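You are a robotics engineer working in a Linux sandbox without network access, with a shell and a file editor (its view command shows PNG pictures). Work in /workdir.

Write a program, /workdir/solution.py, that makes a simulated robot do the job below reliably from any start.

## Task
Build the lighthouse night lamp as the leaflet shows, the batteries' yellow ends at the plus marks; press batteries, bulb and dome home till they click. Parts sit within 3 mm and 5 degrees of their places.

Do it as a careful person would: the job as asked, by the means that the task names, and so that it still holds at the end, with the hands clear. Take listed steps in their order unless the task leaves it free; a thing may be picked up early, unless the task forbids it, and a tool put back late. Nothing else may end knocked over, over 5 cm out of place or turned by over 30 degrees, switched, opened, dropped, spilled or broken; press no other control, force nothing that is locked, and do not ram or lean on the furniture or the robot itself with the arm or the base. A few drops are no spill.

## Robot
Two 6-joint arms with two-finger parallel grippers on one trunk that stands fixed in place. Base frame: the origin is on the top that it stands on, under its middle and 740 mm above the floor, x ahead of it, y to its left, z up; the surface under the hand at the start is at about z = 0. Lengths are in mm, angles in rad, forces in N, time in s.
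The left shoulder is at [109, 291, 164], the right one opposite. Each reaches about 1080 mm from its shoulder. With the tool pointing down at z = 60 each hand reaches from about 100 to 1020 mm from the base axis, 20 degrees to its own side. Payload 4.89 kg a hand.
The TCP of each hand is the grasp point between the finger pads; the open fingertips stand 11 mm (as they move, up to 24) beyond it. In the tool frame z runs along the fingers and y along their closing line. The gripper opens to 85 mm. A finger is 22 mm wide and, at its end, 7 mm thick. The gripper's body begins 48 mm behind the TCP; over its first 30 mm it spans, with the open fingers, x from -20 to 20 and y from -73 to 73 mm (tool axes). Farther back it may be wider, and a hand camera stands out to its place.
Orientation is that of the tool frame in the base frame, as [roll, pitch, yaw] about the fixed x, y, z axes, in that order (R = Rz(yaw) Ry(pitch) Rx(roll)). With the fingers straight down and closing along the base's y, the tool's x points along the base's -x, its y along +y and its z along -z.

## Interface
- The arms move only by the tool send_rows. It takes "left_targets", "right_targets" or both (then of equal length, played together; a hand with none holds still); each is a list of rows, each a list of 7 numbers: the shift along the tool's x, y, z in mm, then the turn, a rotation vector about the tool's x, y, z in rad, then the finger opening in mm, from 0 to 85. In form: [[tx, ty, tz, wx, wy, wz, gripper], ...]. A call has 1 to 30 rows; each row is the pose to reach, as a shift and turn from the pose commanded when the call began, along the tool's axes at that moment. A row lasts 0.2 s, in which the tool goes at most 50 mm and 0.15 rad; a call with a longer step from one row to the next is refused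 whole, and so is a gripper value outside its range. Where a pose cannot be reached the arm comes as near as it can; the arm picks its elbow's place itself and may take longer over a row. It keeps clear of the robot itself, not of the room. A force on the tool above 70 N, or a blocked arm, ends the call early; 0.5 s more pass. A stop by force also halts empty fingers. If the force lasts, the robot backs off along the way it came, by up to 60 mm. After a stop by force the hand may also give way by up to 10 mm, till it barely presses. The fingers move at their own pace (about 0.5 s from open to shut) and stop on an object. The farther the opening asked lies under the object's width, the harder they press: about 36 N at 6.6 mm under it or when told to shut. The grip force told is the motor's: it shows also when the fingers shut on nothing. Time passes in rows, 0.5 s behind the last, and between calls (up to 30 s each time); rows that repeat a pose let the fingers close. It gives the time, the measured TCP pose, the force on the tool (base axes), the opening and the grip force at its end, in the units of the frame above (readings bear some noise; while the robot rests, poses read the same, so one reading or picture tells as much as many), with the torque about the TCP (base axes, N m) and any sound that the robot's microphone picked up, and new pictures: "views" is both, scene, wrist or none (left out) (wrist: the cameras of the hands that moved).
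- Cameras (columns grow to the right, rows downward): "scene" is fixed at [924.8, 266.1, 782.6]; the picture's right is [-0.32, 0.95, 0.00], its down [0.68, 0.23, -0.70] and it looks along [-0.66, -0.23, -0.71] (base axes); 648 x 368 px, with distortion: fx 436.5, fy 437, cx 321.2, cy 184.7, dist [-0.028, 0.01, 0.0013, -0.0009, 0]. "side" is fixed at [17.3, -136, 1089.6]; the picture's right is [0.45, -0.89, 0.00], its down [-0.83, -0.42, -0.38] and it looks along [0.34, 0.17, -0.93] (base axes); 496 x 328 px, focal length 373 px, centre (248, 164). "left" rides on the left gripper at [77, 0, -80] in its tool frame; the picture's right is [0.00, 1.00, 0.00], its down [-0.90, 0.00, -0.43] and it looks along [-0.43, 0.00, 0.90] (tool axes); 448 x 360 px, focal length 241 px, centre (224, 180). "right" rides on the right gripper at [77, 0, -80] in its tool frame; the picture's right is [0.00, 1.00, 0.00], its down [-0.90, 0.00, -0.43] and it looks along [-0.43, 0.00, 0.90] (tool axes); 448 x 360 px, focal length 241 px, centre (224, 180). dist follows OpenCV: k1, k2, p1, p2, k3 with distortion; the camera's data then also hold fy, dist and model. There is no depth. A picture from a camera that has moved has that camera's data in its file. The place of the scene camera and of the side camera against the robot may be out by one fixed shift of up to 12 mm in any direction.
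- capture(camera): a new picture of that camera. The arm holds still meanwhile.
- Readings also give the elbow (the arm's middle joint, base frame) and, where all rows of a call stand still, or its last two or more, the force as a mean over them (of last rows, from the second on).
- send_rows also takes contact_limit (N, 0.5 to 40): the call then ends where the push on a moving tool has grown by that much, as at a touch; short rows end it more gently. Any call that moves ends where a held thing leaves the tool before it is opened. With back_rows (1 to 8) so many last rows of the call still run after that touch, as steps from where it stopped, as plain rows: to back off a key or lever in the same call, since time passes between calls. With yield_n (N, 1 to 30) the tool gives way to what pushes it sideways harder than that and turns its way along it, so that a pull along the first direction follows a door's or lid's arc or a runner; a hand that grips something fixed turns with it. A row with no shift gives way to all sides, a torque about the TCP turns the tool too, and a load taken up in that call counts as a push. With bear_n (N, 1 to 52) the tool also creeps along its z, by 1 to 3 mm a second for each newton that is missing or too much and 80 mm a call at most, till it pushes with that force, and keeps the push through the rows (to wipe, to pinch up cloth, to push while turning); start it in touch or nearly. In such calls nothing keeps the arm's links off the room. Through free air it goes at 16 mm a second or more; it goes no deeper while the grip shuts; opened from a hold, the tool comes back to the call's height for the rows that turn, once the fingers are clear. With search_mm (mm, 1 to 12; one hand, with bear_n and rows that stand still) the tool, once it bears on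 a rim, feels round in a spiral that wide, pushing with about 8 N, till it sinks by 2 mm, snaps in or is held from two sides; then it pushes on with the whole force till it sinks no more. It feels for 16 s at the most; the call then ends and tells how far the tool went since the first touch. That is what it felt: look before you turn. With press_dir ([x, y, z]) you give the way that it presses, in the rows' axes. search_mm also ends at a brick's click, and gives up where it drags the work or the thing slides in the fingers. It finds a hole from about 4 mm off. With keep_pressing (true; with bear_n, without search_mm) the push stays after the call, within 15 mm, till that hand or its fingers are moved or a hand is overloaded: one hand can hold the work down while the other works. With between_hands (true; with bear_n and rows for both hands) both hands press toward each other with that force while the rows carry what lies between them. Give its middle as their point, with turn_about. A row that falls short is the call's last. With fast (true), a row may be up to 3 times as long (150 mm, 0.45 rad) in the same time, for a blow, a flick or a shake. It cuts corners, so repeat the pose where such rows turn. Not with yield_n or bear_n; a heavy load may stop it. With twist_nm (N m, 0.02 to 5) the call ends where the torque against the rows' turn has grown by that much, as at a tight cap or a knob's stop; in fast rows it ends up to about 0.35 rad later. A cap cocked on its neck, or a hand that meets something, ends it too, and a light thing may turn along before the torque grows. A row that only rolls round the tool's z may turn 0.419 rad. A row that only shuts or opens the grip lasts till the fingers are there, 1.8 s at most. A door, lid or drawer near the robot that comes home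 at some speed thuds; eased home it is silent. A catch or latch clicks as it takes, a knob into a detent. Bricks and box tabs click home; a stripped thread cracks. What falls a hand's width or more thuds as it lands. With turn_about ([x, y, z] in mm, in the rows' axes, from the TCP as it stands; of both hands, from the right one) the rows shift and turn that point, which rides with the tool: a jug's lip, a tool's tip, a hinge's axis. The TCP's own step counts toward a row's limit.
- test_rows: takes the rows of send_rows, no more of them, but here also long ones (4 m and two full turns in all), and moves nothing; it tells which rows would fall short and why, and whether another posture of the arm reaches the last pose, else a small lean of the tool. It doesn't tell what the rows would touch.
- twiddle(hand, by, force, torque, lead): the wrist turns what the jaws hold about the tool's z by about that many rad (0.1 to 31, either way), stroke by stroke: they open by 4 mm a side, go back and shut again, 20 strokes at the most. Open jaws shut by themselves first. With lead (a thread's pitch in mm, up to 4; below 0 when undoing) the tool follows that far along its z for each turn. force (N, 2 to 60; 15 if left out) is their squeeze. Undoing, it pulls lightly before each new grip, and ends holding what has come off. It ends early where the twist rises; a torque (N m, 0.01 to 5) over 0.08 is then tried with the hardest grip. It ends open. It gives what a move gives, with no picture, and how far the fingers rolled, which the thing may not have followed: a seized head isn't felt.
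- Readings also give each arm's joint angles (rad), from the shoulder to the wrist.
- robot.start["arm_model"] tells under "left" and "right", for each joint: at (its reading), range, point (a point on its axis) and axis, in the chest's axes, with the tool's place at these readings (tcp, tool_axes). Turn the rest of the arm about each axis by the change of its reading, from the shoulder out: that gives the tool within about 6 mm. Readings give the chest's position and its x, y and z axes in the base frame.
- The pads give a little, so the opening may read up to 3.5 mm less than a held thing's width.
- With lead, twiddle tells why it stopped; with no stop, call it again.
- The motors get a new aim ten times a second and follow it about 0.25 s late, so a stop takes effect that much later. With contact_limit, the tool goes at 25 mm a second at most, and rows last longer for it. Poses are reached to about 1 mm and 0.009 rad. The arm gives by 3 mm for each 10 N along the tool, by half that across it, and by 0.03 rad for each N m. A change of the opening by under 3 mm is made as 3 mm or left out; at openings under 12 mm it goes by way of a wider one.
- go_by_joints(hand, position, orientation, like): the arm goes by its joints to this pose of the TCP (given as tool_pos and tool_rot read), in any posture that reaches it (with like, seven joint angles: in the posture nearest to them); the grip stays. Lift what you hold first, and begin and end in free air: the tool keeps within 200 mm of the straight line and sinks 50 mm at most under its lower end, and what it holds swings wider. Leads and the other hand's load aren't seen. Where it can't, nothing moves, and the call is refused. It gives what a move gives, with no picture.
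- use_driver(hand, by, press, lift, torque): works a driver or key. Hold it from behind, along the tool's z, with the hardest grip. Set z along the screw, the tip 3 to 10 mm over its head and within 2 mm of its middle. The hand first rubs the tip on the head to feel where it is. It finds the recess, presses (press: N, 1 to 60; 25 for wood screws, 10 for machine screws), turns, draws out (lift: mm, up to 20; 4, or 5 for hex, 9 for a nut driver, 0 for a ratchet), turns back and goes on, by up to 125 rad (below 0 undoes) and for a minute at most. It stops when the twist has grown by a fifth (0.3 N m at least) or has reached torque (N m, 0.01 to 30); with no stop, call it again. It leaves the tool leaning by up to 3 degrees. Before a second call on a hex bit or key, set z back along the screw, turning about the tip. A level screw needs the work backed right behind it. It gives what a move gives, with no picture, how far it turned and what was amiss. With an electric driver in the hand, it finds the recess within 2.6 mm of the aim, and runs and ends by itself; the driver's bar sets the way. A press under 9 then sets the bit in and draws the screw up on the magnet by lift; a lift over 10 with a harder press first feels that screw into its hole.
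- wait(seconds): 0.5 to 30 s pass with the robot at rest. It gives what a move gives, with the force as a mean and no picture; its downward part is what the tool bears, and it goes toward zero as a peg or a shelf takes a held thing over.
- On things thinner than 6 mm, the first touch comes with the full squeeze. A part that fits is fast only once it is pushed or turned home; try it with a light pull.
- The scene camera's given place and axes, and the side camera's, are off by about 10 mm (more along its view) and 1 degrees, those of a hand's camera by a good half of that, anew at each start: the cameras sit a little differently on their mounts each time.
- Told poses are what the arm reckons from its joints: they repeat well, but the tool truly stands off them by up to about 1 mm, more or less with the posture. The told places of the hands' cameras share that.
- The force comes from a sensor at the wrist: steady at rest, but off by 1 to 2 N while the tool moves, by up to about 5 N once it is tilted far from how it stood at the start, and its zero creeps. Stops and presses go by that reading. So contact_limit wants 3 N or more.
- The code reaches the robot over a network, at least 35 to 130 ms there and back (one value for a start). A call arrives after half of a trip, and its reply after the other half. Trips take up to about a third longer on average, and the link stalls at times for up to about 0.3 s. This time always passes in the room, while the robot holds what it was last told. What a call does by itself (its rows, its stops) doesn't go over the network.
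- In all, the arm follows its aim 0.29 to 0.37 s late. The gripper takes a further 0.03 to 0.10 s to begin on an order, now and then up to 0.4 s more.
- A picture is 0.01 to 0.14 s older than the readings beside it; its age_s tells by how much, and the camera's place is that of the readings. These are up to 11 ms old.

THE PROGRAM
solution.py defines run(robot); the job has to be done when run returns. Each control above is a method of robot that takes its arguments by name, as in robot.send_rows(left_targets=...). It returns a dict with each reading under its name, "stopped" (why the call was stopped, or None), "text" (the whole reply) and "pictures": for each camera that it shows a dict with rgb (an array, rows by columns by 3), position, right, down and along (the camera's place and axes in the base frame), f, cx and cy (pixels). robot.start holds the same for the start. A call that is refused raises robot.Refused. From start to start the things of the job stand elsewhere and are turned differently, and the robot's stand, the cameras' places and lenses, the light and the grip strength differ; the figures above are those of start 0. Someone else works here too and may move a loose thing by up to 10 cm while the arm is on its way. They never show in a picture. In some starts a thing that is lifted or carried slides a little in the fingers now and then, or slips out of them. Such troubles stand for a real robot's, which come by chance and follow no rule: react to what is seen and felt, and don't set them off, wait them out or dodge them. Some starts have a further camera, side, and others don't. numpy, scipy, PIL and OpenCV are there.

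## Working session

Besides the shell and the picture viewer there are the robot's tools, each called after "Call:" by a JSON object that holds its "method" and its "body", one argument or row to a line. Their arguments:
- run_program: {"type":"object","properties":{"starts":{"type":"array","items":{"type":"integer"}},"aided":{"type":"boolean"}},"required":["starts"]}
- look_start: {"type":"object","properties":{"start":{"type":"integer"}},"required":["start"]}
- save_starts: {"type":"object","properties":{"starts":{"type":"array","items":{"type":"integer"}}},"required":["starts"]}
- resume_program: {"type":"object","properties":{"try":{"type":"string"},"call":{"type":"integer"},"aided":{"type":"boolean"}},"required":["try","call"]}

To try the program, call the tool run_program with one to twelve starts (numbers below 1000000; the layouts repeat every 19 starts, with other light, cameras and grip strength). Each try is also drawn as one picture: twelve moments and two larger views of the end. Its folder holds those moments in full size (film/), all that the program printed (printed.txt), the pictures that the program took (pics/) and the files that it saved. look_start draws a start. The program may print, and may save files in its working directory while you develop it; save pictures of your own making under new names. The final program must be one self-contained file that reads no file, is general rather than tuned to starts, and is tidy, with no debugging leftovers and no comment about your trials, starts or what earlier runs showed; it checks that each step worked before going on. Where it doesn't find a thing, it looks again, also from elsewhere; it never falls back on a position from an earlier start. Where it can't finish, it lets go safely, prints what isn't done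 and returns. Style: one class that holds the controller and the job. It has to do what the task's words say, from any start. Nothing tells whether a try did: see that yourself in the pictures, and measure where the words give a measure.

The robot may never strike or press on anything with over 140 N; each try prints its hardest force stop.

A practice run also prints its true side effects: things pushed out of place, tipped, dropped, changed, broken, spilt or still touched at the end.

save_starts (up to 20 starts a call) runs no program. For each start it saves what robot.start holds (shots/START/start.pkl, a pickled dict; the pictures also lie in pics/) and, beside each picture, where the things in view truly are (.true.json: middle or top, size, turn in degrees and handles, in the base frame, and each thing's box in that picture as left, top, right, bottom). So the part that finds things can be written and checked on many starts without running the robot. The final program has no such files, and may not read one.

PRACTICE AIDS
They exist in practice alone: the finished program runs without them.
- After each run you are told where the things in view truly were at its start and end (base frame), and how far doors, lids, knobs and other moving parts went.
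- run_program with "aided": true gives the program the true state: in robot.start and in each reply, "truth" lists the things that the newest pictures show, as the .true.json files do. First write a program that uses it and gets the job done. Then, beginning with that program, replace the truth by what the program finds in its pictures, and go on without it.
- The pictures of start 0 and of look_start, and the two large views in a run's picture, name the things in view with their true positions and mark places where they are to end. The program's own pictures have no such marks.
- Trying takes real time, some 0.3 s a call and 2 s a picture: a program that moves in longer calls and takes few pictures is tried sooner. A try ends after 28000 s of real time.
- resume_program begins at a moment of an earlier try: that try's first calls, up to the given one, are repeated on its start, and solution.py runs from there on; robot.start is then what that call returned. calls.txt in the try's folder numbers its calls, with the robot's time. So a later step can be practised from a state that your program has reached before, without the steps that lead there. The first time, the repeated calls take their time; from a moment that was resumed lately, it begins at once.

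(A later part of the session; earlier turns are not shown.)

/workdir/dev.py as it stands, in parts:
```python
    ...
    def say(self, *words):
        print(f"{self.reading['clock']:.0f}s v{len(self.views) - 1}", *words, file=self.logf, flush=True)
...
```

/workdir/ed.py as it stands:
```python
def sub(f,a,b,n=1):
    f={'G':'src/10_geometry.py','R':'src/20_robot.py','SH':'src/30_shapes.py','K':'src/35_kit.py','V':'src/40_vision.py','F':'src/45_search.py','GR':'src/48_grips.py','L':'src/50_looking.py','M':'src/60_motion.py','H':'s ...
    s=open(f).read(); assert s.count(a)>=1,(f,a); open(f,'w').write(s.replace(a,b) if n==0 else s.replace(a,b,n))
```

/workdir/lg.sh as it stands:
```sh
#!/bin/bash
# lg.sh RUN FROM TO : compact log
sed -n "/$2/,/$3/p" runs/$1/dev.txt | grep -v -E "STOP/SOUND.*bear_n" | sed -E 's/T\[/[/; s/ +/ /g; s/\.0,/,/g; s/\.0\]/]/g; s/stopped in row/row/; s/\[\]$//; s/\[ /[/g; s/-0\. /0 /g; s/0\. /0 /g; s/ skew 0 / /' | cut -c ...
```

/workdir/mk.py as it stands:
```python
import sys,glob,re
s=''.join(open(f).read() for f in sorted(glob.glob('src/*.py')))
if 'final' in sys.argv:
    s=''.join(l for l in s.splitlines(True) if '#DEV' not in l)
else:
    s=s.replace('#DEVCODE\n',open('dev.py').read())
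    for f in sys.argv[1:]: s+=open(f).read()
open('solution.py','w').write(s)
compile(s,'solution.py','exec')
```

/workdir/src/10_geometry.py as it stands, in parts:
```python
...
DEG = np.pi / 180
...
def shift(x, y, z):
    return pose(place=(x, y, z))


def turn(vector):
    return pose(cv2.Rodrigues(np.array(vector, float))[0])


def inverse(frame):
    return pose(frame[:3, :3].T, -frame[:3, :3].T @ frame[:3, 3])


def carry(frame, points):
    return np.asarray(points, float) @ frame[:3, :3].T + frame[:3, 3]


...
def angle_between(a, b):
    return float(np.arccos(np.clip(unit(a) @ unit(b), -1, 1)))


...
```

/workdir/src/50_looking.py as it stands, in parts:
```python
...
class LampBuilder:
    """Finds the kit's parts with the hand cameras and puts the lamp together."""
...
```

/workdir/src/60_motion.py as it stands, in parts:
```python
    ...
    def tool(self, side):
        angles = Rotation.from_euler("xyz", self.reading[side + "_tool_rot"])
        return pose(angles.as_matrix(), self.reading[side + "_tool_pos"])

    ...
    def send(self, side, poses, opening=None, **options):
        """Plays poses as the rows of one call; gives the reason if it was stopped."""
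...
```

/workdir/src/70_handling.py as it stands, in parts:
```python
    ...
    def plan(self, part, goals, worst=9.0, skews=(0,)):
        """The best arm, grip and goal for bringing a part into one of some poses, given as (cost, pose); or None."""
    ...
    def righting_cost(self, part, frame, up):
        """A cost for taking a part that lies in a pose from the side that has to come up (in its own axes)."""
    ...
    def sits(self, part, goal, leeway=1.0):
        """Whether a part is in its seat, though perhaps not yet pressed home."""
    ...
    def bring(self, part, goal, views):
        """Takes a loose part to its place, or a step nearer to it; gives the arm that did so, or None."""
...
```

```bash
cd /workdir; ./lg.sh 016_start45 "PLACED tree" "PLACED bulb" 150 | grep -E "aim|felt|in at|centred|built|hold|PLACED" | tail -62
```

```text
520s v62 felt -0.36 [-0.3, 0.1, 0.6] row 17 
520s v62 in at (0, 0) [282.6 -171.2 29.1]
530s v64 built tree sc 0.80 sh 2.0 rest - [282.4 -171.2 56.4] d [-0.2 0 -0.5] tilt 1.0 yaw -90.1 [283, -172, 57] err[-0.6 0.8 -0.4] tilt 0 yaw 88.0
530s v64 PLACED tree [283, -172, 57] err[-0.6 0.8 0 ] tilt 0 yaw 88.0
555s v68 hold sc 0.65 sh 1.00 [-0.3 0.1 0.3] [-1. 0 -0.] w 56.8 [350, -17, 92] err[-0.1 0 -0.3] tilt 1 yaw -1.0
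555s v68 aim sc 0.71 sh 0.37 [-0.41 0.17 0 ] 0.02
558s v69 hold sc 0.78 sh 1.00 [-0.2 0.1 0.2] [-1. 0 0.] w 56.8 [349, -16, 63] err[0.2 -0.3 -0.2] tilt 0 yaw -1.0
558s v69 aim sc 0.71 sh 0.77 [-0.29 0.05 0.01] 0.0
565s v69 felt -0.28 [0.1, 0.5, 0.4] row 17 
565s v69 in at (0, 0) [349. -16.6 29. ]
574s v71 built widest ring sc 0.85 sh 2.0 rest - [349.3 -16.3 46.8] d [0.3 0.2 -0.4] tilt 0.4 yaw -89.5 [349, -17, 47] err[0.3 0.7 -0.3] tilt 0 yaw -1
574s v71 PLACED widest ring [349, -17, 47] err[0.3 0.7 0 ] tilt 0 yaw -1.0
598s v75 hold sc 0.65 sh 0.99 [0.1 0 -0.2] [0 0 1.] w 53.2 [350, -17, 122] err[-0.5 -0.2 -0.2] tilt 1 yaw -90.0
598s v75 aim sc 0.87 sh 0.49 [-0.09 0.37 -0.12] -0.0
601s v76 hold sc 0.70 sh 0.99 [0.1 0 -0.2] [0 0 -0.] w 53.2 [350, -16, 92] err[-0.6 0 -0.2] tilt 1 yaw -91.0
601s v76 aim sc 0.85 sh 0.81 [-0.09 0.42 -0.07] 0.0
609s v76 felt -0.19 [-0.1, 0.1, 0.4] row 18 
609s v76 in at (0, 0) [349.2 -16.2 58.9]
618s v78 built second widest ring sc 0.78 sh 2.0 rest - [349.2 -16.6 77. ] d [0 -0.4 0 ] tilt 0.4 yaw -90.7 [349, -17, 77] err[0.2 0.4 -0.1] tilt 0 ya
618s v78 PLACED second widest ring [349, -17, 77] err[0.2 0.4 0 ] tilt 0 yaw -91.0
643s v82 hold sc 0.78 sh 0.99 [-0.4 0 0.4] [0 0 0.] w 48.9 [348, -17, 152] err[0.5 0.1 -0.5] tilt 0 yaw 57.0
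643s v82 aim sc 0.81 sh 0.53 [0.07 -0.12 0.15] -0.0
646s v83 hold sc 0.81 sh 0.99 [-0.4 0 0.5] [0 0 0.] w 48.9 [349, -17, 123] err[0.3 0.4 -0.8] tilt 0 yaw 57.0
646s v83 aim sc 0.80 sh 0.92 [-0.13 -0.02 0.16] -0.0
654s v83 felt -0.71 [-0.5, 0.3, 0.6] row 18 
654s v83 in at (0, 0) [349.2 -16.6 89.2]
663s v85 built second narrowest ring sc 0.80 sh 2.0 rest - [348.9 -16.9 106.7] d [-0.2 -0.3 -0.6] tilt 0.4 yaw -89.9 [349, -17, 107] err[-0.1 0.1 -0.4
663s v85 PLACED second narrowest ring [349, -17, 107] err[-0.1 0.1 0 ] tilt 0 yaw 57.0
689s v89 hold sc 0.59 sh 0.98 [-0.1 -0.1 0 ] [0 0 -0.] w 45.2 [349, -17, 182] err[0.5 0.4 0.2] tilt 0 yaw -90.0
689s v89 aim sc 0.83 sh 0.58 [-0.03 0.01 -0.19] -0.0
692s v90 hold sc 0.63 sh 0.98 [0 -0.1 -0.1] [0 0 -0.] w 45.2 [350, -17, 152] err[-0.4 0.2 -0.2] tilt 0 yaw -90.0
692s v90 aim sc 0.84 sh 0.93 [0.02 -0.08 -0.23] -0.0
699s v90 felt 0.01 [0.1, 0.4, 0.9] row 18 
699s v90 in at (0, 0) [349.3 -16.7 118.8]
708s v92 built narrowest ring sc 0.63 sh 2.0 rest - [349.2 -16.4 136.9] d [-0.1 0.3 0 ] tilt 0.8 yaw -90.2 [349, -17, 137] err[0.2 0.6 -0.2] tilt 0 ya
708s v92 PLACED narrowest ring [349, -17, 137] err[0.2 0.6 0 ] tilt 0 yaw -90.0
740s v96 hold sc 0.67 sh 0.97 [0 0 0.6] [0 -1. -0.] w 56.0 [348, -16, 204] err[0.3 -0.3 -0.6] tilt 0 yaw -73.0
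740s v96 aim sc 0.80 sh 0.59 [0.49 -0.17 0.17] -0.0
743s v97 hold sc 0.71 sh 0.96 [0 0 0.6] [0 0 -0.] w 56.0 [349, -17, 175] err[0.4 0 0 ] tilt 0 yaw -74.0
743s v97 aim sc 0.80 sh 0.92 [0.45 -0.08 0.18] 0.0
751s v97 felt -0.34 [-0.2, 0.3, 0.7] row 20 
751s v97 in at (0, 0) [349.7 -16.7 149.2]
760s v99 built gallery sc 0.79 sh 2.0 rest - [350 -16.3 157.7] d [0.2 0.4 -0.5] tilt 0.7 yaw -90.3 [350, -17, 160] err[0 0.7 -0.8] tilt 0 yaw -74.0
760s v99 PLACED gallery [350, -17, 160] err[0 0.7 -0.5] tilt 0 yaw -74.0
804s v103 hold sc 0.42 sh 0.83 [0.4 -0.2 0.6] [0 0 -0.] w 13.6 [164, 199, 52] err[0.6 0.3 -0.2] tilt 90 yaw 105.0
810s v103 felt -0.38 [-0.9, 0.1, -0.2] row 12 
847s v107 hold sc 0.65 sh 0.59 [0.3 -0.1 0.5] [0 0 -0.] w 13.6 [235, 265, 68] err[0.4 -0.3 0.6] tilt 1 yaw 137.0
847s v107 aim sc 0.81 sh 1.00 [1.36 -0.61 -0.32] 0.0
850s v108 hold sc 0.67 sh 0.59 [0.4 -0.2 0.6] [0 0 0.] w 13.6 [236, 265, 38] err[0.7 0.2 0 ] tilt 0 yaw 138.0
850s v108 aim sc 0.74 sh 2.00 [1.73 -0.54 -0.44] 0.0
857s v108 felt 5.21 [-0.2, 1.5, -1.2] row 11 
865s v108 felt 0.51 [0.1, 1.3, -1.3] row 14 
865s v108 in at (1, 0) [235.7 264.5 11.4]
901s v112 hold sc 0.59 sh 0.56 [0.1 -0.2 0 ] [0 0 -0.] w 13.6 [349, -17, 219] err[0.9 0.3 -0.1] tilt 1 yaw 110.0
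901s v112 aim sc 0.58 sh 0.81 [0.83 0.07 -0.2 ] -0.0
904s v113 hold sc 0.51 sh 0.56 [0.1 -0.2 0 ] [0 0 0.] w 13.6 [349, -16, 188] err[0.7 -0.1 -0.2] tilt 1 yaw 109.0
904s v113 aim sc 0.57 sh 1.39 [0.74 0.25 -0.17] -0.0
911s v113 felt 1.84 [-0.2, 0.2, -0.2] row 14 
911s v113 in at (0, 0) [350 -16.4 161.2]
926s v115 built bulb sc 0.59 sh 1.9 rest - [350 -16. 176.5] d [0 0.4 1.7] tilt 1.3 yaw -90.2 [350, -16, 175] err[0 0 0.5] tilt 0 yaw 109.0
952s v117 built bulb sc 0.61 sh 1.9 rest - [350.4 -16. 175.5] d [0.4 0 -1. ] tilt 1.4 yaw -89.9 [350, -15, 174] err[0.4 -1.1 0.5] tilt 0 yaw 109.0
952s v117 PLACED bulb [350, -15, 174] err[0.4 -1. -0.1] tilt 0 yaw 109.0
```

```bash
cd /workdir; grep -h SHORT runs/015_*/dev.txt runs/016_*/dev.txt | sed -E 's/ +/ /g; s/array//g' | cut -c1-330 | awk '{k=$6 $7 $8} !(k in s){s[k]=1; print}' | head -40; cat tp.py; cat mock.py | head -50
```

```text
392s v53 SHORT left 5 [[0.264, -0.736, 2.659, 1.83, 1.532, -1.592], ([69.2, 4.2]), [0.241, -0.732, 2.641, 1.795, 1.526, -1.731], ([73.3, 4.4])] [ 1.34 -0.3 1.09 0.79 1.57 0.78] (row 6: the arm would meet the robot's body; short by 4.0 mm and 0.087 rad; another postur
1567s v169 SHORT right 1 [[1.063, 1.108, 0.76, 1.444, 0.888, -2.192], ([ 4.4, 13.4]), [1.063, 1.068, 0.721, 1.365, 0.888, -2.192], ([23.5, 13.4])] [ 1.36 -0.3 1.1 0.8 1.58 0.8 ] (row 2: the arm would meet the robot's body; short by 34.0 mm and 0.0 rad; no clear postur
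1625s v176 SHORT right 27 [[-1.099, -0.667, 2.515, 1.596, 1.739, 2.339], ([81.7, 25.4]), [-1.164, -0.704, 2.548, 1.586, 1.754, 2.511], ([70.5, 17. ])] [ 1.36 -0.3 1.1 0.8 1.58 0.8 ] (row 28: the arm would meet the robot's body; short by 7.0 mm and 2.339 rad; another postu
1625s v176 SHORT right 25 [[-1.262, -0.615, 2.452, 1.566, 1.66, 2.198], ([94.1, 34.6]), [-1.332, -0.65, 2.482, 1.555, 1.672, 2.361], ([90.5, 26.8])] [ 1.36 -0.3 1.1 0.8 1.58 0.8 ] (row 26: joint 6 at its end (1 is at the shoulder); short by 3.0 mm and 0.646 rad; another
871s v115 SHORT right 1 [[1.061, 1.101, 0.772, 1.45, 0.887, 0.953], ([ 5.4, 14. ]), [1.061, 1.061, 0.733, 1.371, 0.887, 0.953], ([24.7, 14. ])] [ 1.36 -0.3 1.1 0.8 1.57 0.81] (row 2: the arm would meet the robot's body; short by 34.0 mm and 0.0 rad; no clear postur
903s v120 SHORT right 1 [[1.062, 1.106, 0.759, 1.439, 0.89, -2.197], ([ 5. , 13.9]), [1.062, 1.067, 0.72, 1.359, 0.89, -2.197], ([24.4, 13.9])] [ 1.36 -0.3 1.1 0.8 1.57 0.81] (row 2: the arm would meet the robot's body; short by 32.0 mm and 0.0 rad; no clear postur
937s v125 SHORT left 1 [[-0.336, -0.077, 2.607, 1.783, 1.843, -0.283], ([ 5.2, 14.6]), [-0.336, -0.226, 2.544, 1.571, 1.843, -0.283], ([24.5, 14.6])] [ 1.35 -0.3 1.1 0.8 1.57 0.79] (row 2: the arm would meet the robot's body; short by 32.0 mm and 0.0 rad; no clear postur
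984s v130 SHORT left 1 [[-0.349, -0.08, 2.608, 1.781, 1.838, 2.864], ([ 5.4, 13.8]), [-0.349, -0.229, 2.545, 1.569, 1.838, 2.864], ([24.7, 13.8])] [ 1.35 -0.3 1.1 0.8 1.57 0.81] (row 2: the arm would meet the robot's body; short by 35.0 mm and 0.0 rad; no clear postur
"""offline planner check from true layouts"""
import sys,time,pickle,numpy as np,types
from vlib import truth
from mock import Mock
M=types.ModuleType('M'); exec(open('solution.py').read(),M.__dict__)
def setup(s):
    st=pickle.load(open(f'shots/{s}/start.pkl','rb')); b=M.LampBuilder(Mock(M,st)); T=truth(s)
    y0=([t['centre'][1] for t in T if 'island' in t['name']]+[-80])[0]; b.base=M.shift(335,y0,9)@M.turn(-M.Z*np.pi/2)
    lf=[t for t in T if 'leaflet' in t['name']][0]['centre']; b.leaflet=M.shift(lf[0]-94.5,lf[1],0)@M.turn(M.Y*26.5*M.DEG)
    b.holder=M.Record(frame=b.base@M.shift(*M.HOLDER_AT,0)); r=dict(b.reading)
    for side in M.SIDES: r[side+'_joint angles']=np.insert(M.PARKED,2,0)
    b.reading=r; rng=np.random.default_rng(s)
    for k in M.KIT:
        n=b.NM.get(k.name,k.name.replace(' ring',' tower ring'))
        for p,t in zip([p for p in b.parts if p.kind is k],[t for t in T if t['name']==n]):
            c=np.array(t['centre']); Y=M.turn(M.Z*t['yaw']*M.DEG); mid=M.shift(0,0,-max(M.top_of(s) for s in k.solids)/2); p.rest=0
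            if k.name=='battery': p.frame=M.shift(*c)@Y@M.turn(M.Y*np.pi/2)@mid; p.rest=1 if c[2] in(7,16) else None
            elif t['tilt']>60: p.frame=M.shift(*c)@M.turn(M.Z*t['yaw']*M.DEG)@M.turn(M.Y*t['tilt']*M.DEG)@mid; p.rest=1 if t['tilt']<95 else None
            elif t['tilt']:
                l=M.carry(M.inverse(b.base),c); kk=np.argmax(np.abs(l[:2])-(390,140)); p.rest=None
                p.frame=M.shift(*c)@M.turn(np.cross(M.Z,b.base[:3,kk]*np.sign(l[kk]))*t['tilt']*M.DEG)@Y@mid
            else: p.frame=M.shift(*c)@Y@mid
    return b
def one(s):
    b=setup(s); out=[]
    for k in M.KIT:
        for place,p in zip(k.places,[p for p in b.parts if p.kind is k]):
            if p.frame is None: continue
            txt=''
            for _ in range(4):
                t0=time.time(); d=b.plan(p,[(0,g) for g in M.alike(k,b.base@place)],9 if txt and abs(p.frame[2,2]-place[2,2])<.1 else 3) if p.rest is not None else None
                pl=d or b.plan_regrip(p,b.base@place)
                if not pl: txt+=f' NONE {time.time()-t0:.0f}s'; break
                pick,put=M.grip_pose(k,p.frame,pl.grip),pl.goal@pl.grip.local
                if pl.cost>1.6 or not d or time.time()-t0>4 or txt: txt+=f" {'' if d else 'S'}{pl.side[0]}{pl.cost:.1f}/{np.degrees(np.arccos(min(1,-pick[2,2]))):.0f}/{np.degrees(np.arccos(min(1,-put[2,2]))):.0f}/{time.time()-t0:.0f}s{'K' if pl.grip.skew else ''}{'E' if pl.grip.width in(25,50,56) else ''}"
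                p.frame=M.shift(0,0,-2.5*getattr(pl,'in_holder',0))@pl.goal; p.rest=0; txt+='H'*getattr(pl,'in_holder',0)
                if d: break
            p.frame=b.base@place; p.place=place
            if txt: out.append(k.name[:9]+txt)
    return f'{s}: '+' | '.join(out)
if __name__=='__main__':
    from multiprocessing import Pool
    for o in Pool(2).imap(one,[int(a) for a in sys.argv[1:]] or range(19)): print(o,flush=True)
import numpy as np,pickle
from scipy.spatial.transform import Rotation
class Refused(Exception): pass
class Mock:
    Refused=Refused
    def __init__(self,S,reading):
        self.S=S; self.start=dict(reading); self.r=dict(reading); self.calls=0; self.rows=0
    def send_rows(self,left_targets=None,right_targets=None,**k):
        S=self.S; r=dict(self.r); self.calls+=1
        for side,rows in (('left',left_targets),('right',right_targets)):
            if rows is None: continue
            T=S.pose(Rotation.from_euler('xyz',r[side+'_tool_rot']).as_matrix(),r[side+'_tool_pos'])
            last=np.zeros(6)
            for row in rows:
                d=np.array(row[:6])-last; last=np.array(row[:6])
                assert np.linalg.norm(d[:3])<=50 and (Rotation.from_rotvec(last[3:]-d[3:]).inv()*Rotation.from_rotvec(last[3:])).magnitude()<=.15,(d,)
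            assert len(rows)<=30
            self.rows+=len(rows); r['clock']+=.2*len(rows)+.5
            N=T@S.shift(*row[:3])@S.turn(row[3:6]); q=S.joints_for(side,N)
            if q is None: print('mock: no IK',np.round(N[:3,3])); continue
            r[side+'_tool_pos']=N[:3,3].tolist(); r[side+'_tool_rot']=Rotation.from_matrix(N[:3,:3]).as_euler('xyz').tolist()
            r[side+'_joint angles']=np.insert(q,2,0).tolist(); r[side+'_gripper_width']=row[6]
        r['stopped']=None; self.r=r; return r
```

```bash
cd /workdir; cp -r src src_v3; python3 - <<'E'
from ed import sub
sub('K','[(19, 33, None), (23, 33, None)], [90 * Y], depth=4.6','[(19, 33, None), (23, 33, None)], [90 * Y, 180 * Y], depth=4.6')
sub('F','''            if found.score > free.score - margin:
                found.rest = number
                return found
    return free
''','''            if found.score > free.score - margin:
                found.rest = number
                return found
            if angle_between(spun[2, :3], rest[2, :3]) < 4 * DEG and abs(middle[2] - height) < 2.2:
                free.rest = number
    return free


def end_over_end(kind, frame):
    return frame @ shift(0, 0, kind.size[2]) @ turn(Y * np.pi)


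def way_up(kind, frame, up):
    """A pose with its top end toward some direction, if the part looks the same from both ends."""
    return end_over_end(kind, frame) if kind.name == "tube" and frame[:3, 2] @ up < 0 else frame


def toppling(base, point):
    """Where the top of a thing points that stands, or has fallen off the nearest edge of the board."""
    local = carry(inverse(base), point)[:2]
    edge = np.argmax(np.abs(local) - (390, 140))
    return 2 * Z + base[:3, edge] * np.sign(local[edge])
''')
sub('L','''                    part.frame, part.rest = candidate.frame, None
''','''                    part.frame, part.rest = way_up(kind, candidate.frame, toppling(self.base, candidate.frame[:3, 3])), None
''')
sub('L','''        part.frame, part.rest = found.frame, found.rest
''','''        part.frame, part.rest = way_up(kind, found.frame, part.frame[:3, 2]), found.rest
''')
sub('L','staged=False, clicked=False,','staged=False, doubtful=False, clicked=False,')
sub('H','''        if kind.name == "tube" and abs(part.frame[2, 2]) < 0.5:
            ends = part.frame, part.frame @ shift(0, 0, kind.size[2]) @ turn(Y * np.pi)
            part.frame = min(ends, key=lambda frame: self.righting_cost(part, frame, Z))
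        direct = self.plan(part, forms, 3.0) if part.rest is not None else None
        if part.rest is not None and not direct and angle_between(part.frame[2, :3], goal[2, :3]) < 0.1 and part.staged:
''','''        steady = part.rest is not None or part.attempts > 6 and not self.sits(part, goal)
        part.doubtful |= part.frame[2, 2] < 0.5
        direct = self.plan(part, forms, 3.0) if steady else None
        if steady and not direct and angle_between(part.frame[2, :3], goal[2, :3]) < 0.1 and part.staged:
''')
sub('H','''        if not self.sits(part, goal) or part.presses >= 2 and not part.clicked:
            side = self.bring(part, goal, views)
            if side is None:
                return self.review(place)
''','''        stubborn = part.presses >= 2 and not part.clicked
        if stubborn or not self.sits(part, goal):
            side = self.bring(part, goal, views)
            if side is None:
                return self.review(place)
            if stubborn and kind.name == "dome" and not self.sits(part, goal):
                return self.doubt_tube()
''')
sub('H','''    def review(self, place):''','''    def doubt_tube(self):
        """The dome clicks into one end of the tube only, and the ends look alike: has the tube turned over if in doubt."""
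        tube = next(part for part in self.parts if part.kind.name == "tube")
        if tube.doubtful:
            tube.frame, tube.place, tube.rest = end_over_end(tube.kind, tube.frame), None, None
        tube.doubtful = True
        self.say('DOUBT', tube.place is None) #DEV

    def review(self, place):''')
sub('H','''        for force in forces:
            if not self.heard_click:
                self.send(side, [self.tool(side)] * 6, bear_n=force,''','''        start = self.tool(side)
        for force in forces:
            if not self.heard_click:
                # Under load the arm strays sideways, which would drag the work along.
                over = shift(*(start - self.tool(side))[:2, 3], 0) @ self.tool(side)
                self.send(side, [over] * 6, bear_n=force,''')
E
grep -n "def settle" -A3 src/45_search.py
```

```text
157:def settle(kind, frame, views, base, others, spread=3.0):
158-    """Fits a part that lies loose; if it may be at rest on the level, it is taken to be so (rest tells how)."""
159-    wide = max(3.0, 1.5 * spread * scale_of(views[0], frame[:3, 3]))
160-    free = fit(kind.shape, frame, views, others, [spread, spread, 2, 0.15, 0.15, 0.2], (wide, 0.6 * wide, 3, 2, 2))
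```

```bash
cd /workdir; python3 - <<'E'
from ed import sub
sub('L','''                    part.frame, part.rest = way_up(kind, candidate.frame, toppling(self.base, candidate.frame[:3, 3])), None
''','''                    up = toppling(self.base, candidate.frame[:3, 3]) + 4 * part.pointed
                    part.frame, part.rest = way_up(kind, candidate.frame, up), None
''')
sub('L','''        part.frame, views = None, []
''','''        part.pointed = 0 * Z if part.frame is None else part.frame[:3, 2]
        part.frame, views = None, []
''')
sub('L','''place=None, near=None,
''','''place=None, near=None, pointed=0 * Z,
''')
E
cat > x_flip.py <<'E'

_top=toppling
def toppling(base,p): return _top(base,p)*[-1,-1,1]
_os=LampBuilder.open_steps
LampBuilder.open_steps=lambda s:[(k,p) for k,p in _os(s) if k.name not in('battery','house','roof','tree')]
E
python3 mk.py x_flip.py
```

```text
(no output)
```

Call:
{"method": "run_program", "body": {
  "starts": [87],
  "aided": true
}}

```text
start 87: the program ran to its end; ended at 1247 s after 719 calls; force stops 0; side effects: none; picture: runs/017_start87/film.png
truly, at the start (base frame, mm): keeper house middle [406.0, -199.0, 29.0], turned -46.0 degrees; house roof middle [469.0, -365.0, 32.0], turned -77.0 degrees; widest tower ring middle [415.0, 215.0, 27.0], turned -90.0 degrees; second widest tower ring middle [477.0, 390.0, 25.0], turned 146.0 degrees; second narrowest tower ring middle [415.0, 310.0, 27.0], turned -90.0 degrees; narrowest tower ring middle [320.0, 210.0, 27.0], turned -90.0 degrees; lantern gallery middle [305.0, -305.0, 20.0], turned -90.0 degrees; lantern tube middle [166.0, 392.0, 16.0], turned 88.0 degrees; poplar tree middle [264.0, 409.0, 37.0], turned -48.0 degrees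; poplar tree middle [155.0, -27.0, 28.0], turned -86.0 degrees; lamp battery middle [153.0, -202.0, 7.0], turned 94.0 degrees; lamp battery middle [158.0, -120.0, 7.0], turned 119.0 degrees; lantern bulb middle [186.0, 285.0, 11.0], turned -161.0 degrees; lantern dome middle [142.0, -282.0, 16.0], turned 101.0 degrees; lighthouse leaflet middle [597.0, 15.0, 133.0], turned -89.0 degrees; lighthouse island base middle [335.0, 20.0, 26.0], turned -90.0 degrees
truly, at the end (base frame, mm): keeper house middle [406.0, -199.0, 29.0], turned -46.0 degrees; house roof middle [469.0, -365.0, 32.0], turned -77.0 degrees; widest tower ring middle [349.0, 84.0, 47.0], turned -100.0 degrees; second widest tower ring middle [349.0, 84.0, 77.0], turned 179.0 degrees; second narrowest tower ring middle [349.0, 84.0, 107.0], turned -87.0 degrees; narrowest tower ring middle [349.0, 84.0, 137.0], turned -90.0 degrees; lantern gallery middle [349.0, 84.0, 160.0], turned -33.0 degrees; lantern tube middle [349.0, 83.0, 177.0], turned 84.0 degrees; poplar tree middle [264.0, 409.0, 37.0], turned -48.0 degrees; poplar tree middle [155.0, -27.0, 28.0], turned -86.0 degrees; lamp battery middle [153.0, -202.0, 7.0], turned 94.0 degrees; lamp battery middle [158.0, -120.0, 7.0], turned 119.0 degrees; lantern bulb middle [349.0, 84.0, 174.0], turned -173.0 degrees; lantern dome middle [349.0, 83.0, 204.0], turned 114.0 degrees
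The lamp is built.
clock 1247 cpu 383 calls 681 views 147
```

```bash
cd /workdir; ./lg.sh 017_start87 "PLACED gallery" "zzzz" 175 | grep -v -E " (aim|last|gripped) " | head -120
```

```text
363s v52 PLACED gallery [349, 85, 160] err[0.1 0.2 -0.5] tilt 0 yaw -32.0
371s v54 refit bulb sc 0.74 sh 2.0 rest None [184.8 285.9 10 ] d [-0.5 -2.8 3. ] tilt 126.3 yaw 164.2 [186, 285, 11] err[-0.4 0.7 -0.4] tilt 128 yaw -161.0
371s v54 plan bulb stage [152. 211. 7.] right cost 3.17 w 14/24 lean 6/30 [20.6 0 9.6]
394s v56 hold sc 0.58 sh 0.94 [0.4 -0.1 0.3] [0 0 0.] w 14.1 [163, 210, 52] err[0.8 0.2 -0.5] tilt 92 yaw 85.0
400s v56 felt -0.19 [0.1, 0.6, 0.4] row 12 
412s v58 refit bulb sc 0.67 sh 2.0 rest 1 [165.2 212.2 7. ] d [-0.3 1.9 0.2] tilt 90.0 yaw 0.4 [164, 212, 7] err[0.2 0.2 0 ] tilt 90 yaw 90.0
412s v58 plan bulb stage [235. 365. 14.] right cost 6.09 w 14/24 lean 45/45 [19.1 0 28.2]
440s v60 hold sc 0.69 sh 0.56 [0.1 0 0.4] [0 0 0.] w 13.4 [235, 366, 69] err[0.8 0.2 0.2] tilt 0 yaw -154.0
442s v61 hold sc 0.56 sh 0.56 [0.1 -0.1 0.2] [0 0 0.] w 13.4 [235, 366, 38] err[0.5 0.1 0.4] tilt 0 yaw -154.0
446s v61 felt 4.77 [-0.2, -0.1, 0.4] row 11 
452s v61 felt 0.57 [0.5, 1.6, 1.4] row 15 
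452s v61 in at (1, 0) [235.3 365.6 11.8]
469s v63 refit bulb sc 0.66 sh 2.0 rest 0 [235.3 365. 25.3] d [-0.3 -0.3 -0.5] tilt 0.0 yaw -117.2 [235, 365, 24] err[0.3 0 0.3] tilt 0 yaw -154.0
469s v63 plan bulb direct right cost 0.61 w 14/24 lean 0/0 [0 0 33.5]
490s v65 hold sc 0.75 sh 0.59 [0.3 0 0.2] [0 0 0.] w 14.1 [346, 84, 219] err[0.3 -0.1 -0.1] tilt 0 yaw -172.0
493s v66 hold sc 0.66 sh 0.59 [0.2 0 0.2] [0 0 -0.] w 14.1 [350, 84, 187] err[0.1 0.8 -0.3] tilt 0 yaw -172.0
500s v66 felt 1.91 [0.6, 0.5, 0.5] row 14 
500s v66 in at (0, 0) [349.3 84.9 160.9]
502s v66 pressed 12 [349.7 85.6 196.3] [-0.7, 0.1, 13.1] 14.1 
504s v66 pressed 22 [350 85.6 195.9] [-1.5, 0.6, 21.3] 14.1 
515s v68 built bulb sc 0.72 sh 1.9 rest - [348.8 84.6 176.9] d [-0.6 -0.4 2.5] tilt 1.1 yaw -90.0 [349, 84, 175] err[-0.3 0.6 0.9] tilt 0 yaw -173.0
526s v68 tips touch [-0.6 -0.5 0.6] [0.8, 0.7, 1.4]
528s v68 pressed 20 [348.7 84.9 211.5] [0.2, -0.6, 20.4] 0.0 
530s v68 pressed 32 [348.6 84.4 210.3] [-1.2, -0.3, 31.3] 0.0 ['heard: snap']
541s v70 built bulb sc 0.76 sh 1.9 rest - [348.9 84.6 176. ] d [0.1 0 -0.9] tilt 1.1 yaw -89.5 [349, 84, 174] err[-0.2 0.6 1. ] tilt 0 yaw -173.0
541s v70 PLACED bulb [349, 84, 174] err[-0.1 0.6 -0.1] tilt 0 yaw -173.0
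556s v72 refit tube sc 0.70 sh 2.0 rest 1 [165.7 392.2 16.6] d [-0.6 0.2 0 ] tilt 90.0 yaw -2.5 [166, 392, 16] err[-0.2 0.2 0.6] tilt 90 yaw 88.0
556s v72 plan tube stage [301. 300 9.] right cost 4.87 w 33/43 lean 45/45 [10.2 0 33.2]
561s v73 SHORT right 1 [[1.063, 1.104, 0.768, 1.452, 0.886, -2.186], array([4.4, 13.1]), [1.063, 1.064, 0.729, 1.373, 0.886, -2.186], array([22.4, 13.1])] [1.35 -0.3 1.1 0.8 1
569s v75 built bulb sc 0.77 sh 1.9 rest - [349.4 84.2 176.3] d [0.6 -0.3 1.4] tilt 1.4 yaw -90.8 [349, 84, 174] err[0.4 0.2 1.3] tilt 0 yaw -173.0
582s v77 refit tube sc 0.71 sh 2.0 rest 1 [165.7 392.2 16.6] d [0 0.1 0 ] tilt 90.0 yaw -2.6 [166, 392, 16] err[-0.3 0.2 0.6] tilt 90 yaw 88.0
582s v77 plan tube stage [301. 300 9.] left cost 5.47 w 33/43 lean 45/45 [10.2 0 33.2]
602s v78 SHORT left 1 [[-0.345, -0.078, 2.612, 1.789, 1.844, 2.857], array([3.2, 13.2]), [-0.345, -0.228, 2.549, 1.575, 1.844, 2.857], array([20.8, 13.2])] [1.35 -0.3 1.1 0.8 
612s v80 built bulb sc 0.60 sh 1.9 rest - [348.2 84.1 176. ] d [-0.7 -0.5 1.1] tilt 1.3 yaw -90.3 [349, 84, 174] err[-0.8 0.1 1. ] tilt 0 yaw -173.0
631s v82 refit tube sc 0.72 sh 2.0 rest 1 [165.9 392. 16.6] d [0.2 0 0 ] tilt 90.0 yaw -2.5 [166, 392, 16] err[-0.1 0 0.6] tilt 90 yaw 88.0
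631s v82 plan tube stage [285. 304. 26.] right cost 1.89 w 33/43 lean 15/15 [15.2 0 33.8]
656s v84 hold sc 0.71 sh 0.84 [0.3 0.1 0.2] [0 0 0.] w 32.6 [298, 302, 70] err[0.2 0.4 0.3] tilt 90 yaw 76.0
661s v84 felt -0.04 [0.5, 0.5, 1.3] row 14 
672s v86 refit tube sc 0.68 sh 2.0 rest 1 [299.6 301. 25.6] d [-0.5 0.2 0 ] tilt 90.0 yaw 164.9 [300, 301, 26] err[-0.4 0 -0.4] tilt 90 yaw 75.0
672s v86 plan tube stage [301. 300 9.] right cost 4.65 w 33/43 lean 45/45 [10.2 0 29.2]
696s v88 hold sc 0.87 sh 0.91 [0.2 0.1 -0.1] [0 0 -0.] w 32.6 [300, 300, 69] err[0.7 0.5 0.4] tilt 180 yaw -158.0
701s v88 felt 0.47 [0.1, 1.1, 1.8] row 13 
713s v90 refit tube sc 0.76 sh 2.0 rest 0 [300.2 299.8 25. ] d [-0.6 -0.6 -0.4] tilt 0.0 yaw -6.2 [300, 300, 25] err[0.2 -0.2 0 ] tilt 180 yaw -157.0
713s v90 plan tube direct right cost 0.39 w 33/43 lean 0/0 [0 0 35.]
729s v92 hold sc 0.71 sh 0.77 [0 0.1 -0.2] [0 0 -0.] w 32.6 [349, 84, 222] err[0.4 0.1 0 ] tilt 180 yaw -166.0
732s v93 hold sc 0.75 sh 0.77 [0.1 0.1 -0.2] [0 0 -0.] w 32.6 [348, 85, 190] err[0.4 -0.1 0.4] tilt 179 yaw -166.0
740s v93 felt 0.59 [-0.2, 0.7, 0.9] row 16 
740s v93 in at (0, 0) [349. 84.8 160.6]
740s v93 centred [-0.2 0.9 0 ] [-0.1, 1.3, 0.4]
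749s v95 built tube sc 0.65 sh 1.9 rest - [349.3 83.7 177.1] d [0.2 -0.2 0.5] tilt 0.3 yaw -90.0 [349, 84, 177] err[0.3 -0.3 0.2] tilt 180 yaw -166.0
749s v95 PLACED tube [349, 84, 177] err[0.3 -0.3 0 ] tilt 180 yaw -166.0
769s v97 refit dome sc 0.75 sh 2.0 rest 0 [141.8 -282.6 12. ] d [0 -1.4 1.5] tilt 0.0 yaw 11.3 [142, -282, 16] err[-0.2 -0.6 0 ] tilt 0 yaw 101.0
769s v97 plan dome direct left cost 0.66 w 39/49 lean 0/0 [0 0 26.8]
788s v99 hold sc 0.77 sh 0.85 [-0.1 -0.2 0.2] [0 0 -0.] w 38.4 [351, 83, 251] err[-0.7 -0.8 -0.6] tilt 1 yaw 135.0
791s v100 hold sc 0.72 sh 0.83 [0 -0.2 0.1] [0 0 -0.] w 38.4 [349, 84, 219] err[-0.5 -0.7 -1.2] tilt 0 yaw 135.0
799s v100 felt -0.27 [0.1, -0.2, 1] row 17 
799s v100 in at (0, 0) [348.7 83.1 187.7]
801s v100 pressed 12 [349.4 82.7 213.9] [-1.1, 0.7, 12.8] 38.4 
803s v100 pressed 22 [349.3 82.9 213.8] [0.5, 0.3, 19.9] 38.4 
813s v102 built dome sc 0.76 sh 2.0 rest - [349.5 83.7 200.2] d [0.8 0.6 0.5] tilt 1.6 yaw -90.1 [349, 84, 204] err[0.6 -0.4 0.2] tilt 0 yaw 135.0
821s v102 tips touch [0.3 -0.2 1.1] [0.4, 0.1, 1.3]
822s v102 pressed 20 [350 83.3 243.6] [0.2, 0.1, 19.9] 0.0 
824s v102 pressed 32 [350.7 82.9 243.3] [-1, 0.3, 31.4] 0.0 
826s v102 pressed 43 [350.5 82.8 243. ] [-0.4, 0.2, 43.4] 0.0 
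828s v102 pressed 52 [350 83.8 243.2] [0.8, -1.2, 50.4] 0.0 
841s v104 built dome sc 0.73 sh 2.0 rest - [349. 84.8 200.6] d [-0.5 1.1 0.4] tilt 2.1 yaw -90.1 [349, 85, 204] err[0.2 -0.3 0.6] tilt 0 yaw 135.0
848s v106 refit dome sc 0.73 sh 2.0 rest None [348.5 84.6 200.7] d [-0.5 -0.1 0.1] tilt 4.6 yaw -91.3 [349, 85, 204] err[-0.2 -0.3 0.7] tilt 0 yaw 135.0
856s v106 tips touch [0.1 -0.2 0.6] [0, -0.1, 0.6]
857s v106 pressed 20 [349.5 84.2 243.7] [-1.5, 0.4, 19.1] 0.0 
859s v106 pressed 32 [349.4 84.3 243.4] [-0.7, 0.1, 33.5] 0.0 
861s v106 pressed 43 [349. 84.1 243.2] [-0.1, 0.2, 42.6] 0.0 
863s v106 pressed 52 [349.1 84.2 243.1] [-0.5, 0, 51.8] 0.0 
875s v108 built dome sc 0.68 sh 2.0 rest - [348.4 84.7 200.7] d [-0.1 0.1 0 ] tilt 3.6 yaw -91.2 [349, 85, 204] err[-0.4 -0.3 0.7] tilt 0 yaw 135.0
883s v110 refit dome sc 0.71 sh 2.0 rest None [348.3 84.9 200.5] d [-0.1 0.2 -0.2] tilt 4.0 yaw -94.9 [349, 85, 204] err[-0.4 0 0.5] tilt 0 yaw 135.0
883s v110 plan dome stage [345. 240 9.] left cost 0.87 w 39/49 lean 4/0 [0 0 28.3]
899s v112 hold sc 0.64 sh 0.89 [0.1 0.1 0 ] [0 0 -0.] w 38.7 [346, 240, 69] err[-0.1 0 0.8] tilt 3 yaw 162.0
904s v112 felt 1.24 [-0.3, -0.8, 0.2] row 11 
907s v112 DOUBT True
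916s v114 refit tube sc 0.66 sh 1.9 rest None [348.6 84.6 177.3] d [-0.7 0.9 0.3] tilt 179.0 yaw -110.3 [349, 85, 177] err[-0.4 -0.4 0.2] tilt 180 yaw -166.0
916s v114 plan tube None
953s v116 built bulb sc 0.34 sh 1.9 rest - [349.3 84.5 175.6] d [0.4 0 0.7] tilt 0.0 yaw -90.1 [349, 85, 174] err[0.3 -0.5 0.6] tilt 0 yaw -173.0
962s v118 refit tube sc 0.62 sh 1.8 rest None [348.4 85. 177.6] d [-0.3 0.4 0.3] tilt 179.7 yaw -15.5 [349, 85, 177] err[-0.6 0 0.5] tilt 180 yaw -166.0
962s v118 plan tube stage [436. 270 41.] left cost 2.18 w 33/43 lean 15/15 [1.3 1.3 -1.1]
1011s v120 hold sc 0.68 sh 0.80 [-0.4 -0.1 0.4] [0 0 0.] w 32.6 [436, 269, 70] err[0 0 -0.5] tilt 180 yaw -140.0
1016s v120 felt 0.14 [-0.4, -0.5, 1.2] row 13 
1028s v122 refit tube sc 0.65 sh 2.0 rest 0 [435.8 269.9 25. ] d [0.1 -0.3 -0.1] tilt 0.0 yaw -5.6 [436, 270, 25] err[-0.2 -0.1 0 ] tilt 180 yaw -140.0
1028s v122 plan tube stage [431. 301. 26.] left cost 5.12 w 33/43 lean 45/45 [9.5 -9.5 5.6]
1061s v124 hold sc 0.42 sh 0.98 [0.5 -0.1 0.3] [0 0 0.] w 32.6 [436, 286, 71] err[-0.1 -0.9 -0.3] tilt 90 yaw 10.0
1066s v124 felt 0.33 [1.2, 0.4, 2.6] row 12 
1080s v126 refit tube sc 0.65 sh 2.0 rest 1 [436.4 286. 25.6] d [0.9 0.7 -0.3] tilt 90.0 yaw -75.0 [436, 286, 26] err[0.4 0 -0.4] tilt 90 yaw 15.0
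1080s v126 plan tube stage [436. 300 9.] left cost 4.81 w 33/43 lean 45/45 [11.3 0 30.3]
1107s v128 hold sc 0.76 sh 0.91 [-1. -0.1 -0.2] [0 0 0.] w 32.6 [435, 301, 69] err[0.2 -0.5 1.2] tilt 0 yaw 111.0
1112s v128 felt 0.82 [1.7, 1, 1.9] row 10 
1124s v130 refit tube sc 0.61 sh 2.0 rest 0 [435.5 301. 25. ] d [-0.3 0.6 -0.8] tilt 0.0 yaw 117.5 [435, 301, 25] err[0.5 0 0 ] tilt 0 yaw 112.0
1124s v130 plan tube direct left cost 0.40 w 33/43 lean 0/0 [0 0 35.]
1143s v132 hold sc 0.38 sh 0.74 [0.8 0 0.7] [0 0 -0.] w 32.6 [348, 84, 222] err[0.5 -0.1 -0.7] tilt 0 yaw 84.0
1146s v133 hold sc 0.51 sh 0.74 [1. -0.1 0.7] [0 0 -0.] w 32.6 [348, 85, 191] err[0.4 -0.2 -0.8] tilt 0 yaw 84.0
1152s v133 felt 0.23 [0.5, -0.6, 0.9] row 16 
1152s v133 in at (0, 0) [348.7 84.7 160.4]
1153s v133 centred [-0.2 0.9 0 ] [0.2, -0.5, 0.3]
1162s v135 built tube sc 0.68 sh 1.9 rest - [348.2 83.4 177.7] d [-0.7 -0.4 1.3] tilt 0.3 yaw -89.8 [349, 84, 177] err[-0.8 -0.6 0.7] tilt 0 yaw 84.0
1162s v135 PLACED tube [349, 84, 177] err[-0.8 -0.6 0 ] tilt 0 yaw 84.0
1170s v137 refit dome sc 0.86 sh 2.0 rest 0 [345.9 240.3 21.8] d [-1. -0.6 0 ] tilt 2.7 yaw -149.2 [346, 240, 25] err[-0.1 0.5 0.8] tilt 0 yaw 162.0
1170s v137 plan dome direct left cost 0.73 w 39/49 lean 3/0 [0 0 26.8]
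1189s v139 hold sc 0.69 sh 0.90 [-0.2 0.1 0.6] [0 0 0.] w 38.7 [349, 84, 248] err[-0.2 0.5 0.4] tilt 3 yaw 114.0
1192s v140 hold sc 0.65 sh 0.88 [-0.1 0 0.2] [0 0 0.] w 38.7 [348, 84, 217] err[-0.2 -0.3 0.7] tilt 3 yaw 114.0
1198s v140 felt 2.28 [0.7, -0.8, 1.1] row 13 
1198s v140 in at (0, 0) [347.9 83.5 187.9]
1200s v140 pressed 12 [348.5 84. 217.5] [0.5, -0.1, 10.8] 38.7 
1202s v140 pressed 22 [348.5 83.4 216.6] [-1.5, 3.3, 22.4] 38.7 
1212s v142 built dome sc 0.79 sh 2.0 rest - [347.9 83.7 202.2] d [-0.1 0.2 2.3] tilt 1.9 yaw -89.8 [348, 84, 205] err[-0.1 -0.4 1.2] tilt 0 yaw 114.0
1222s v142 tips touch [0.5 -0.2 0.7] [0.2, -0.4, 1.2]
1224s v142 pressed 20 [348.2 83.5 244.6] [0.4, 0.2, 19.6] 0.0 
1226s v142 pressed 32 [349.7 82.6 243.5] [-1.3, 1.2, 31.4] 0.0 ['heard: snap']
1237s v144 built dome sc 0.74 sh 2.0 rest - [348.5 83.2 201. ] d [0.7 -0.5 -1.1] tilt 2.6 yaw -89.4 [349, 83, 204] err[-0.4 0 1. ] tilt 0 yaw 114.0
1237s v144 PLACED dome [349, 83, 204] err[-0.5 0.2 0.2] tilt 0 yaw 114.0
1243s v146 built dome sc 0.71 sh 2.0 rest - [349.2 83.4 200.6] d [0.7 0.1 0.4] tilt 0.8 yaw -90.3 [349, 83, 204] err[0.3 0.4 0.6] tilt 0 yaw 114.0
```

```bash
cd /workdir; python3 - <<'E'
from ed import sub
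sub('K','[(19, 33, None), (23, 33, None)], [90 * Y, 180 * Y], depth=4.6','[(19, 33, None), (23, 33, None), (10, 33, None)], [90 * Y, 180 * Y], depth=4.6')
sub('H','''            except RuntimeError as trouble:
''','''            except Exception as trouble:  # whatever it is, the hands are still to be freed and taken away
                import traceback; self.say(traceback.format_exc()) #DEV
''')
E
python3 mk.py; export OMP_NUM_THREADS=1 OPENBLAS_NUM_THREADS=1; time python3 tp.py
```

```text
0: battery l2.0/0/0/1s | second wi Sl0.9/15/0/0s r0.4/0/0/1s | gallery Sr0.9/19/0/1s l0.4/0/0/1s | bulb Sr3.8/15/0/12sE Sl6.3/45/45/5sH r0.7/0/0/2s
1: tree Sl5.8/30/60/2s r0.2/0/0/0s | second na Sl0.7/16/0/0s r0.4/0/0/1s | bulb Sl6.6/60/30/2sH r0.7/0/0/2s | dome Sl3.2/8/30/2s l0.8/0/0/1s
2: gallery Sr0.9/18/0/0s r0.5/0/0/1s | bulb Sr2.4/0/0/10s Sr6.2/45/45/5sH r0.7/0/0/2s | dome l1.8/15/15/4s
3: battery Sl1.0/0/0/1s l0.9/0/0/0s | bulb Sr2.3/0/0/4s Sr6.3/45/45/5sH r0.7/0/0/2s | dome Sl4.9/15/30/2s l0.8/0/0/1s
4: second wi Sr0.8/14/0/0s r0.4/0/0/1s | gallery Sr0.9/19/0/1s l0.4/0/0/1s | bulb Sl7.2/60/30/2sH r0.6/0/0/2s | dome l2.0/15/15/4s
5: battery Sl0.9/0/0/1s l1.0/0/0/0s | battery l1.8/0/0/1s | gallery Sr1.0/19/0/1s l0.4/0/0/1s | tube Sr2.8/16/30/3s r0.5/0/0/2s
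6: battery Sl3.1/0/15/4sE r1.1/0/0/0s | roof Sr1.1/11/0/0s l0.2/0/0/0s | bulb Sr2.8/7/30/3s Sr6.2/45/45/5sH r0.7/0/0/2s | tube r1.2/0/0/5s | dome Sl5.2/19/45/3s l0.8/0/0/1s
7: battery Sl0.9/0/0/1s l1.0/0/0/0s | battery Sl2.1/0/0/3sE l1.1/0/0/0s | bulb Sl6.3/45/45/3sH r0.6/0/0/2s | dome Sr4.8/44/15/2s l0.8/0/0/1s
8: bulb Sr6.8/45/45/4sH r0.6/0/0/2s | dome l1.7/15/15/3s
9: second na Sl0.6/14/0/1s r0.4/0/0/1s | bulb Sl6.4/45/45/3sH r0.6/0/0/2s | dome Sl3.0/21/30/3s l0.8/0/0/1s
10: tree Sr3.1/19/0/2s Sl5.3/45/45/1s l0.1/0/0/0s | bulb Sr1.5/0/0/8s Sr6.1/45/45/4sH r0.7/0/0/2s | dome l1.8/15/15/4s
11: second wi Sl1.2/2/15/0s r0.4/0/0/0s | bulb Sr3.6/8/30/4s Sr6.2/45/45/4sH r0.7/0/0/2s | tube NONE 27s
12: second wi Sr1.0/1/15/0s r0.4/0/0/0s | bulb Sr6.2/45/45/4sH r0.7/0/0/2s | tube Sr2.9/16/30/3s r0.5/0/0/2s
13: battery Sl2.6/0/0/3sE l0.9/0/0/0s | bulb Sl6.4/45/45/4sH r0.7/0/0/2s
14: battery Sl2.5/15/15/4s l1.1/0/0/0s | second wi Sl1.2/1/15/1s r0.4/0/0/0s | bulb Sr6.0/30/30/30sK Sl6.4/45/45/2sH r0.7/0/0/2s
15: roof Sr1.5/12/0/0s l0.2/0/0/0s | bulb Sr3.5/15/0/8sE Sl6.3/45/45/5sH r0.7/0/0/2s
16: battery l1.7/0/0/1s | tree Sr1.9/0/0/3s Sr5.2/45/45/1s r0.1/0/0/0s | bulb Sr6.0/6/30/23sK Sl6.4/45/45/2sH r0.7/0/0/2s
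17: bulb Sr6.2/45/45/4sH r0.7/0/0/2s | dome l1.6/15/15/4s
18: battery Sl3.0/15/0/3sE l1.0/0/0/0s | roof Sr1.6/15/0/0s l0.2/0/0/0s | tree Sl5.2/45/45/1s l0.1/0/0/0s | gallery Sr1.0/22/0/0s l0.4/0/0/1s | bulb Sl6.3/45/45/4sH r0.6/0/0/2s
real	3m37.626s
user	7m10.960s
sys	0m0.183s
```

```bash
cd /workdir; sed -i "s/elif t\['tilt'\]>60: p.frame=M.shift(\*c)@M.turn(M.Z\*t\['yaw'\]\*M.DEG)/elif t['tilt']>60: p.frame=M.shift(*c)@M.turn(M.Z*(t['yaw']+90*(k.name=='tube'))*M.DEG)/" tp.py; export OMP_NUM_THREADS=1 OPENBLAS_NUM_THREADS=1; python3 tp.py 11
```

```text
11: second wi Sl1.2/2/15/0s r0.4/0/0/0s | bulb Sr3.6/8/30/3s Sr6.2/45/45/4sH r0.7/0/0/2s | tube Sr2.4/15/15/7s Sr4.8/45/45/1s r0.5/0/0/2s
```

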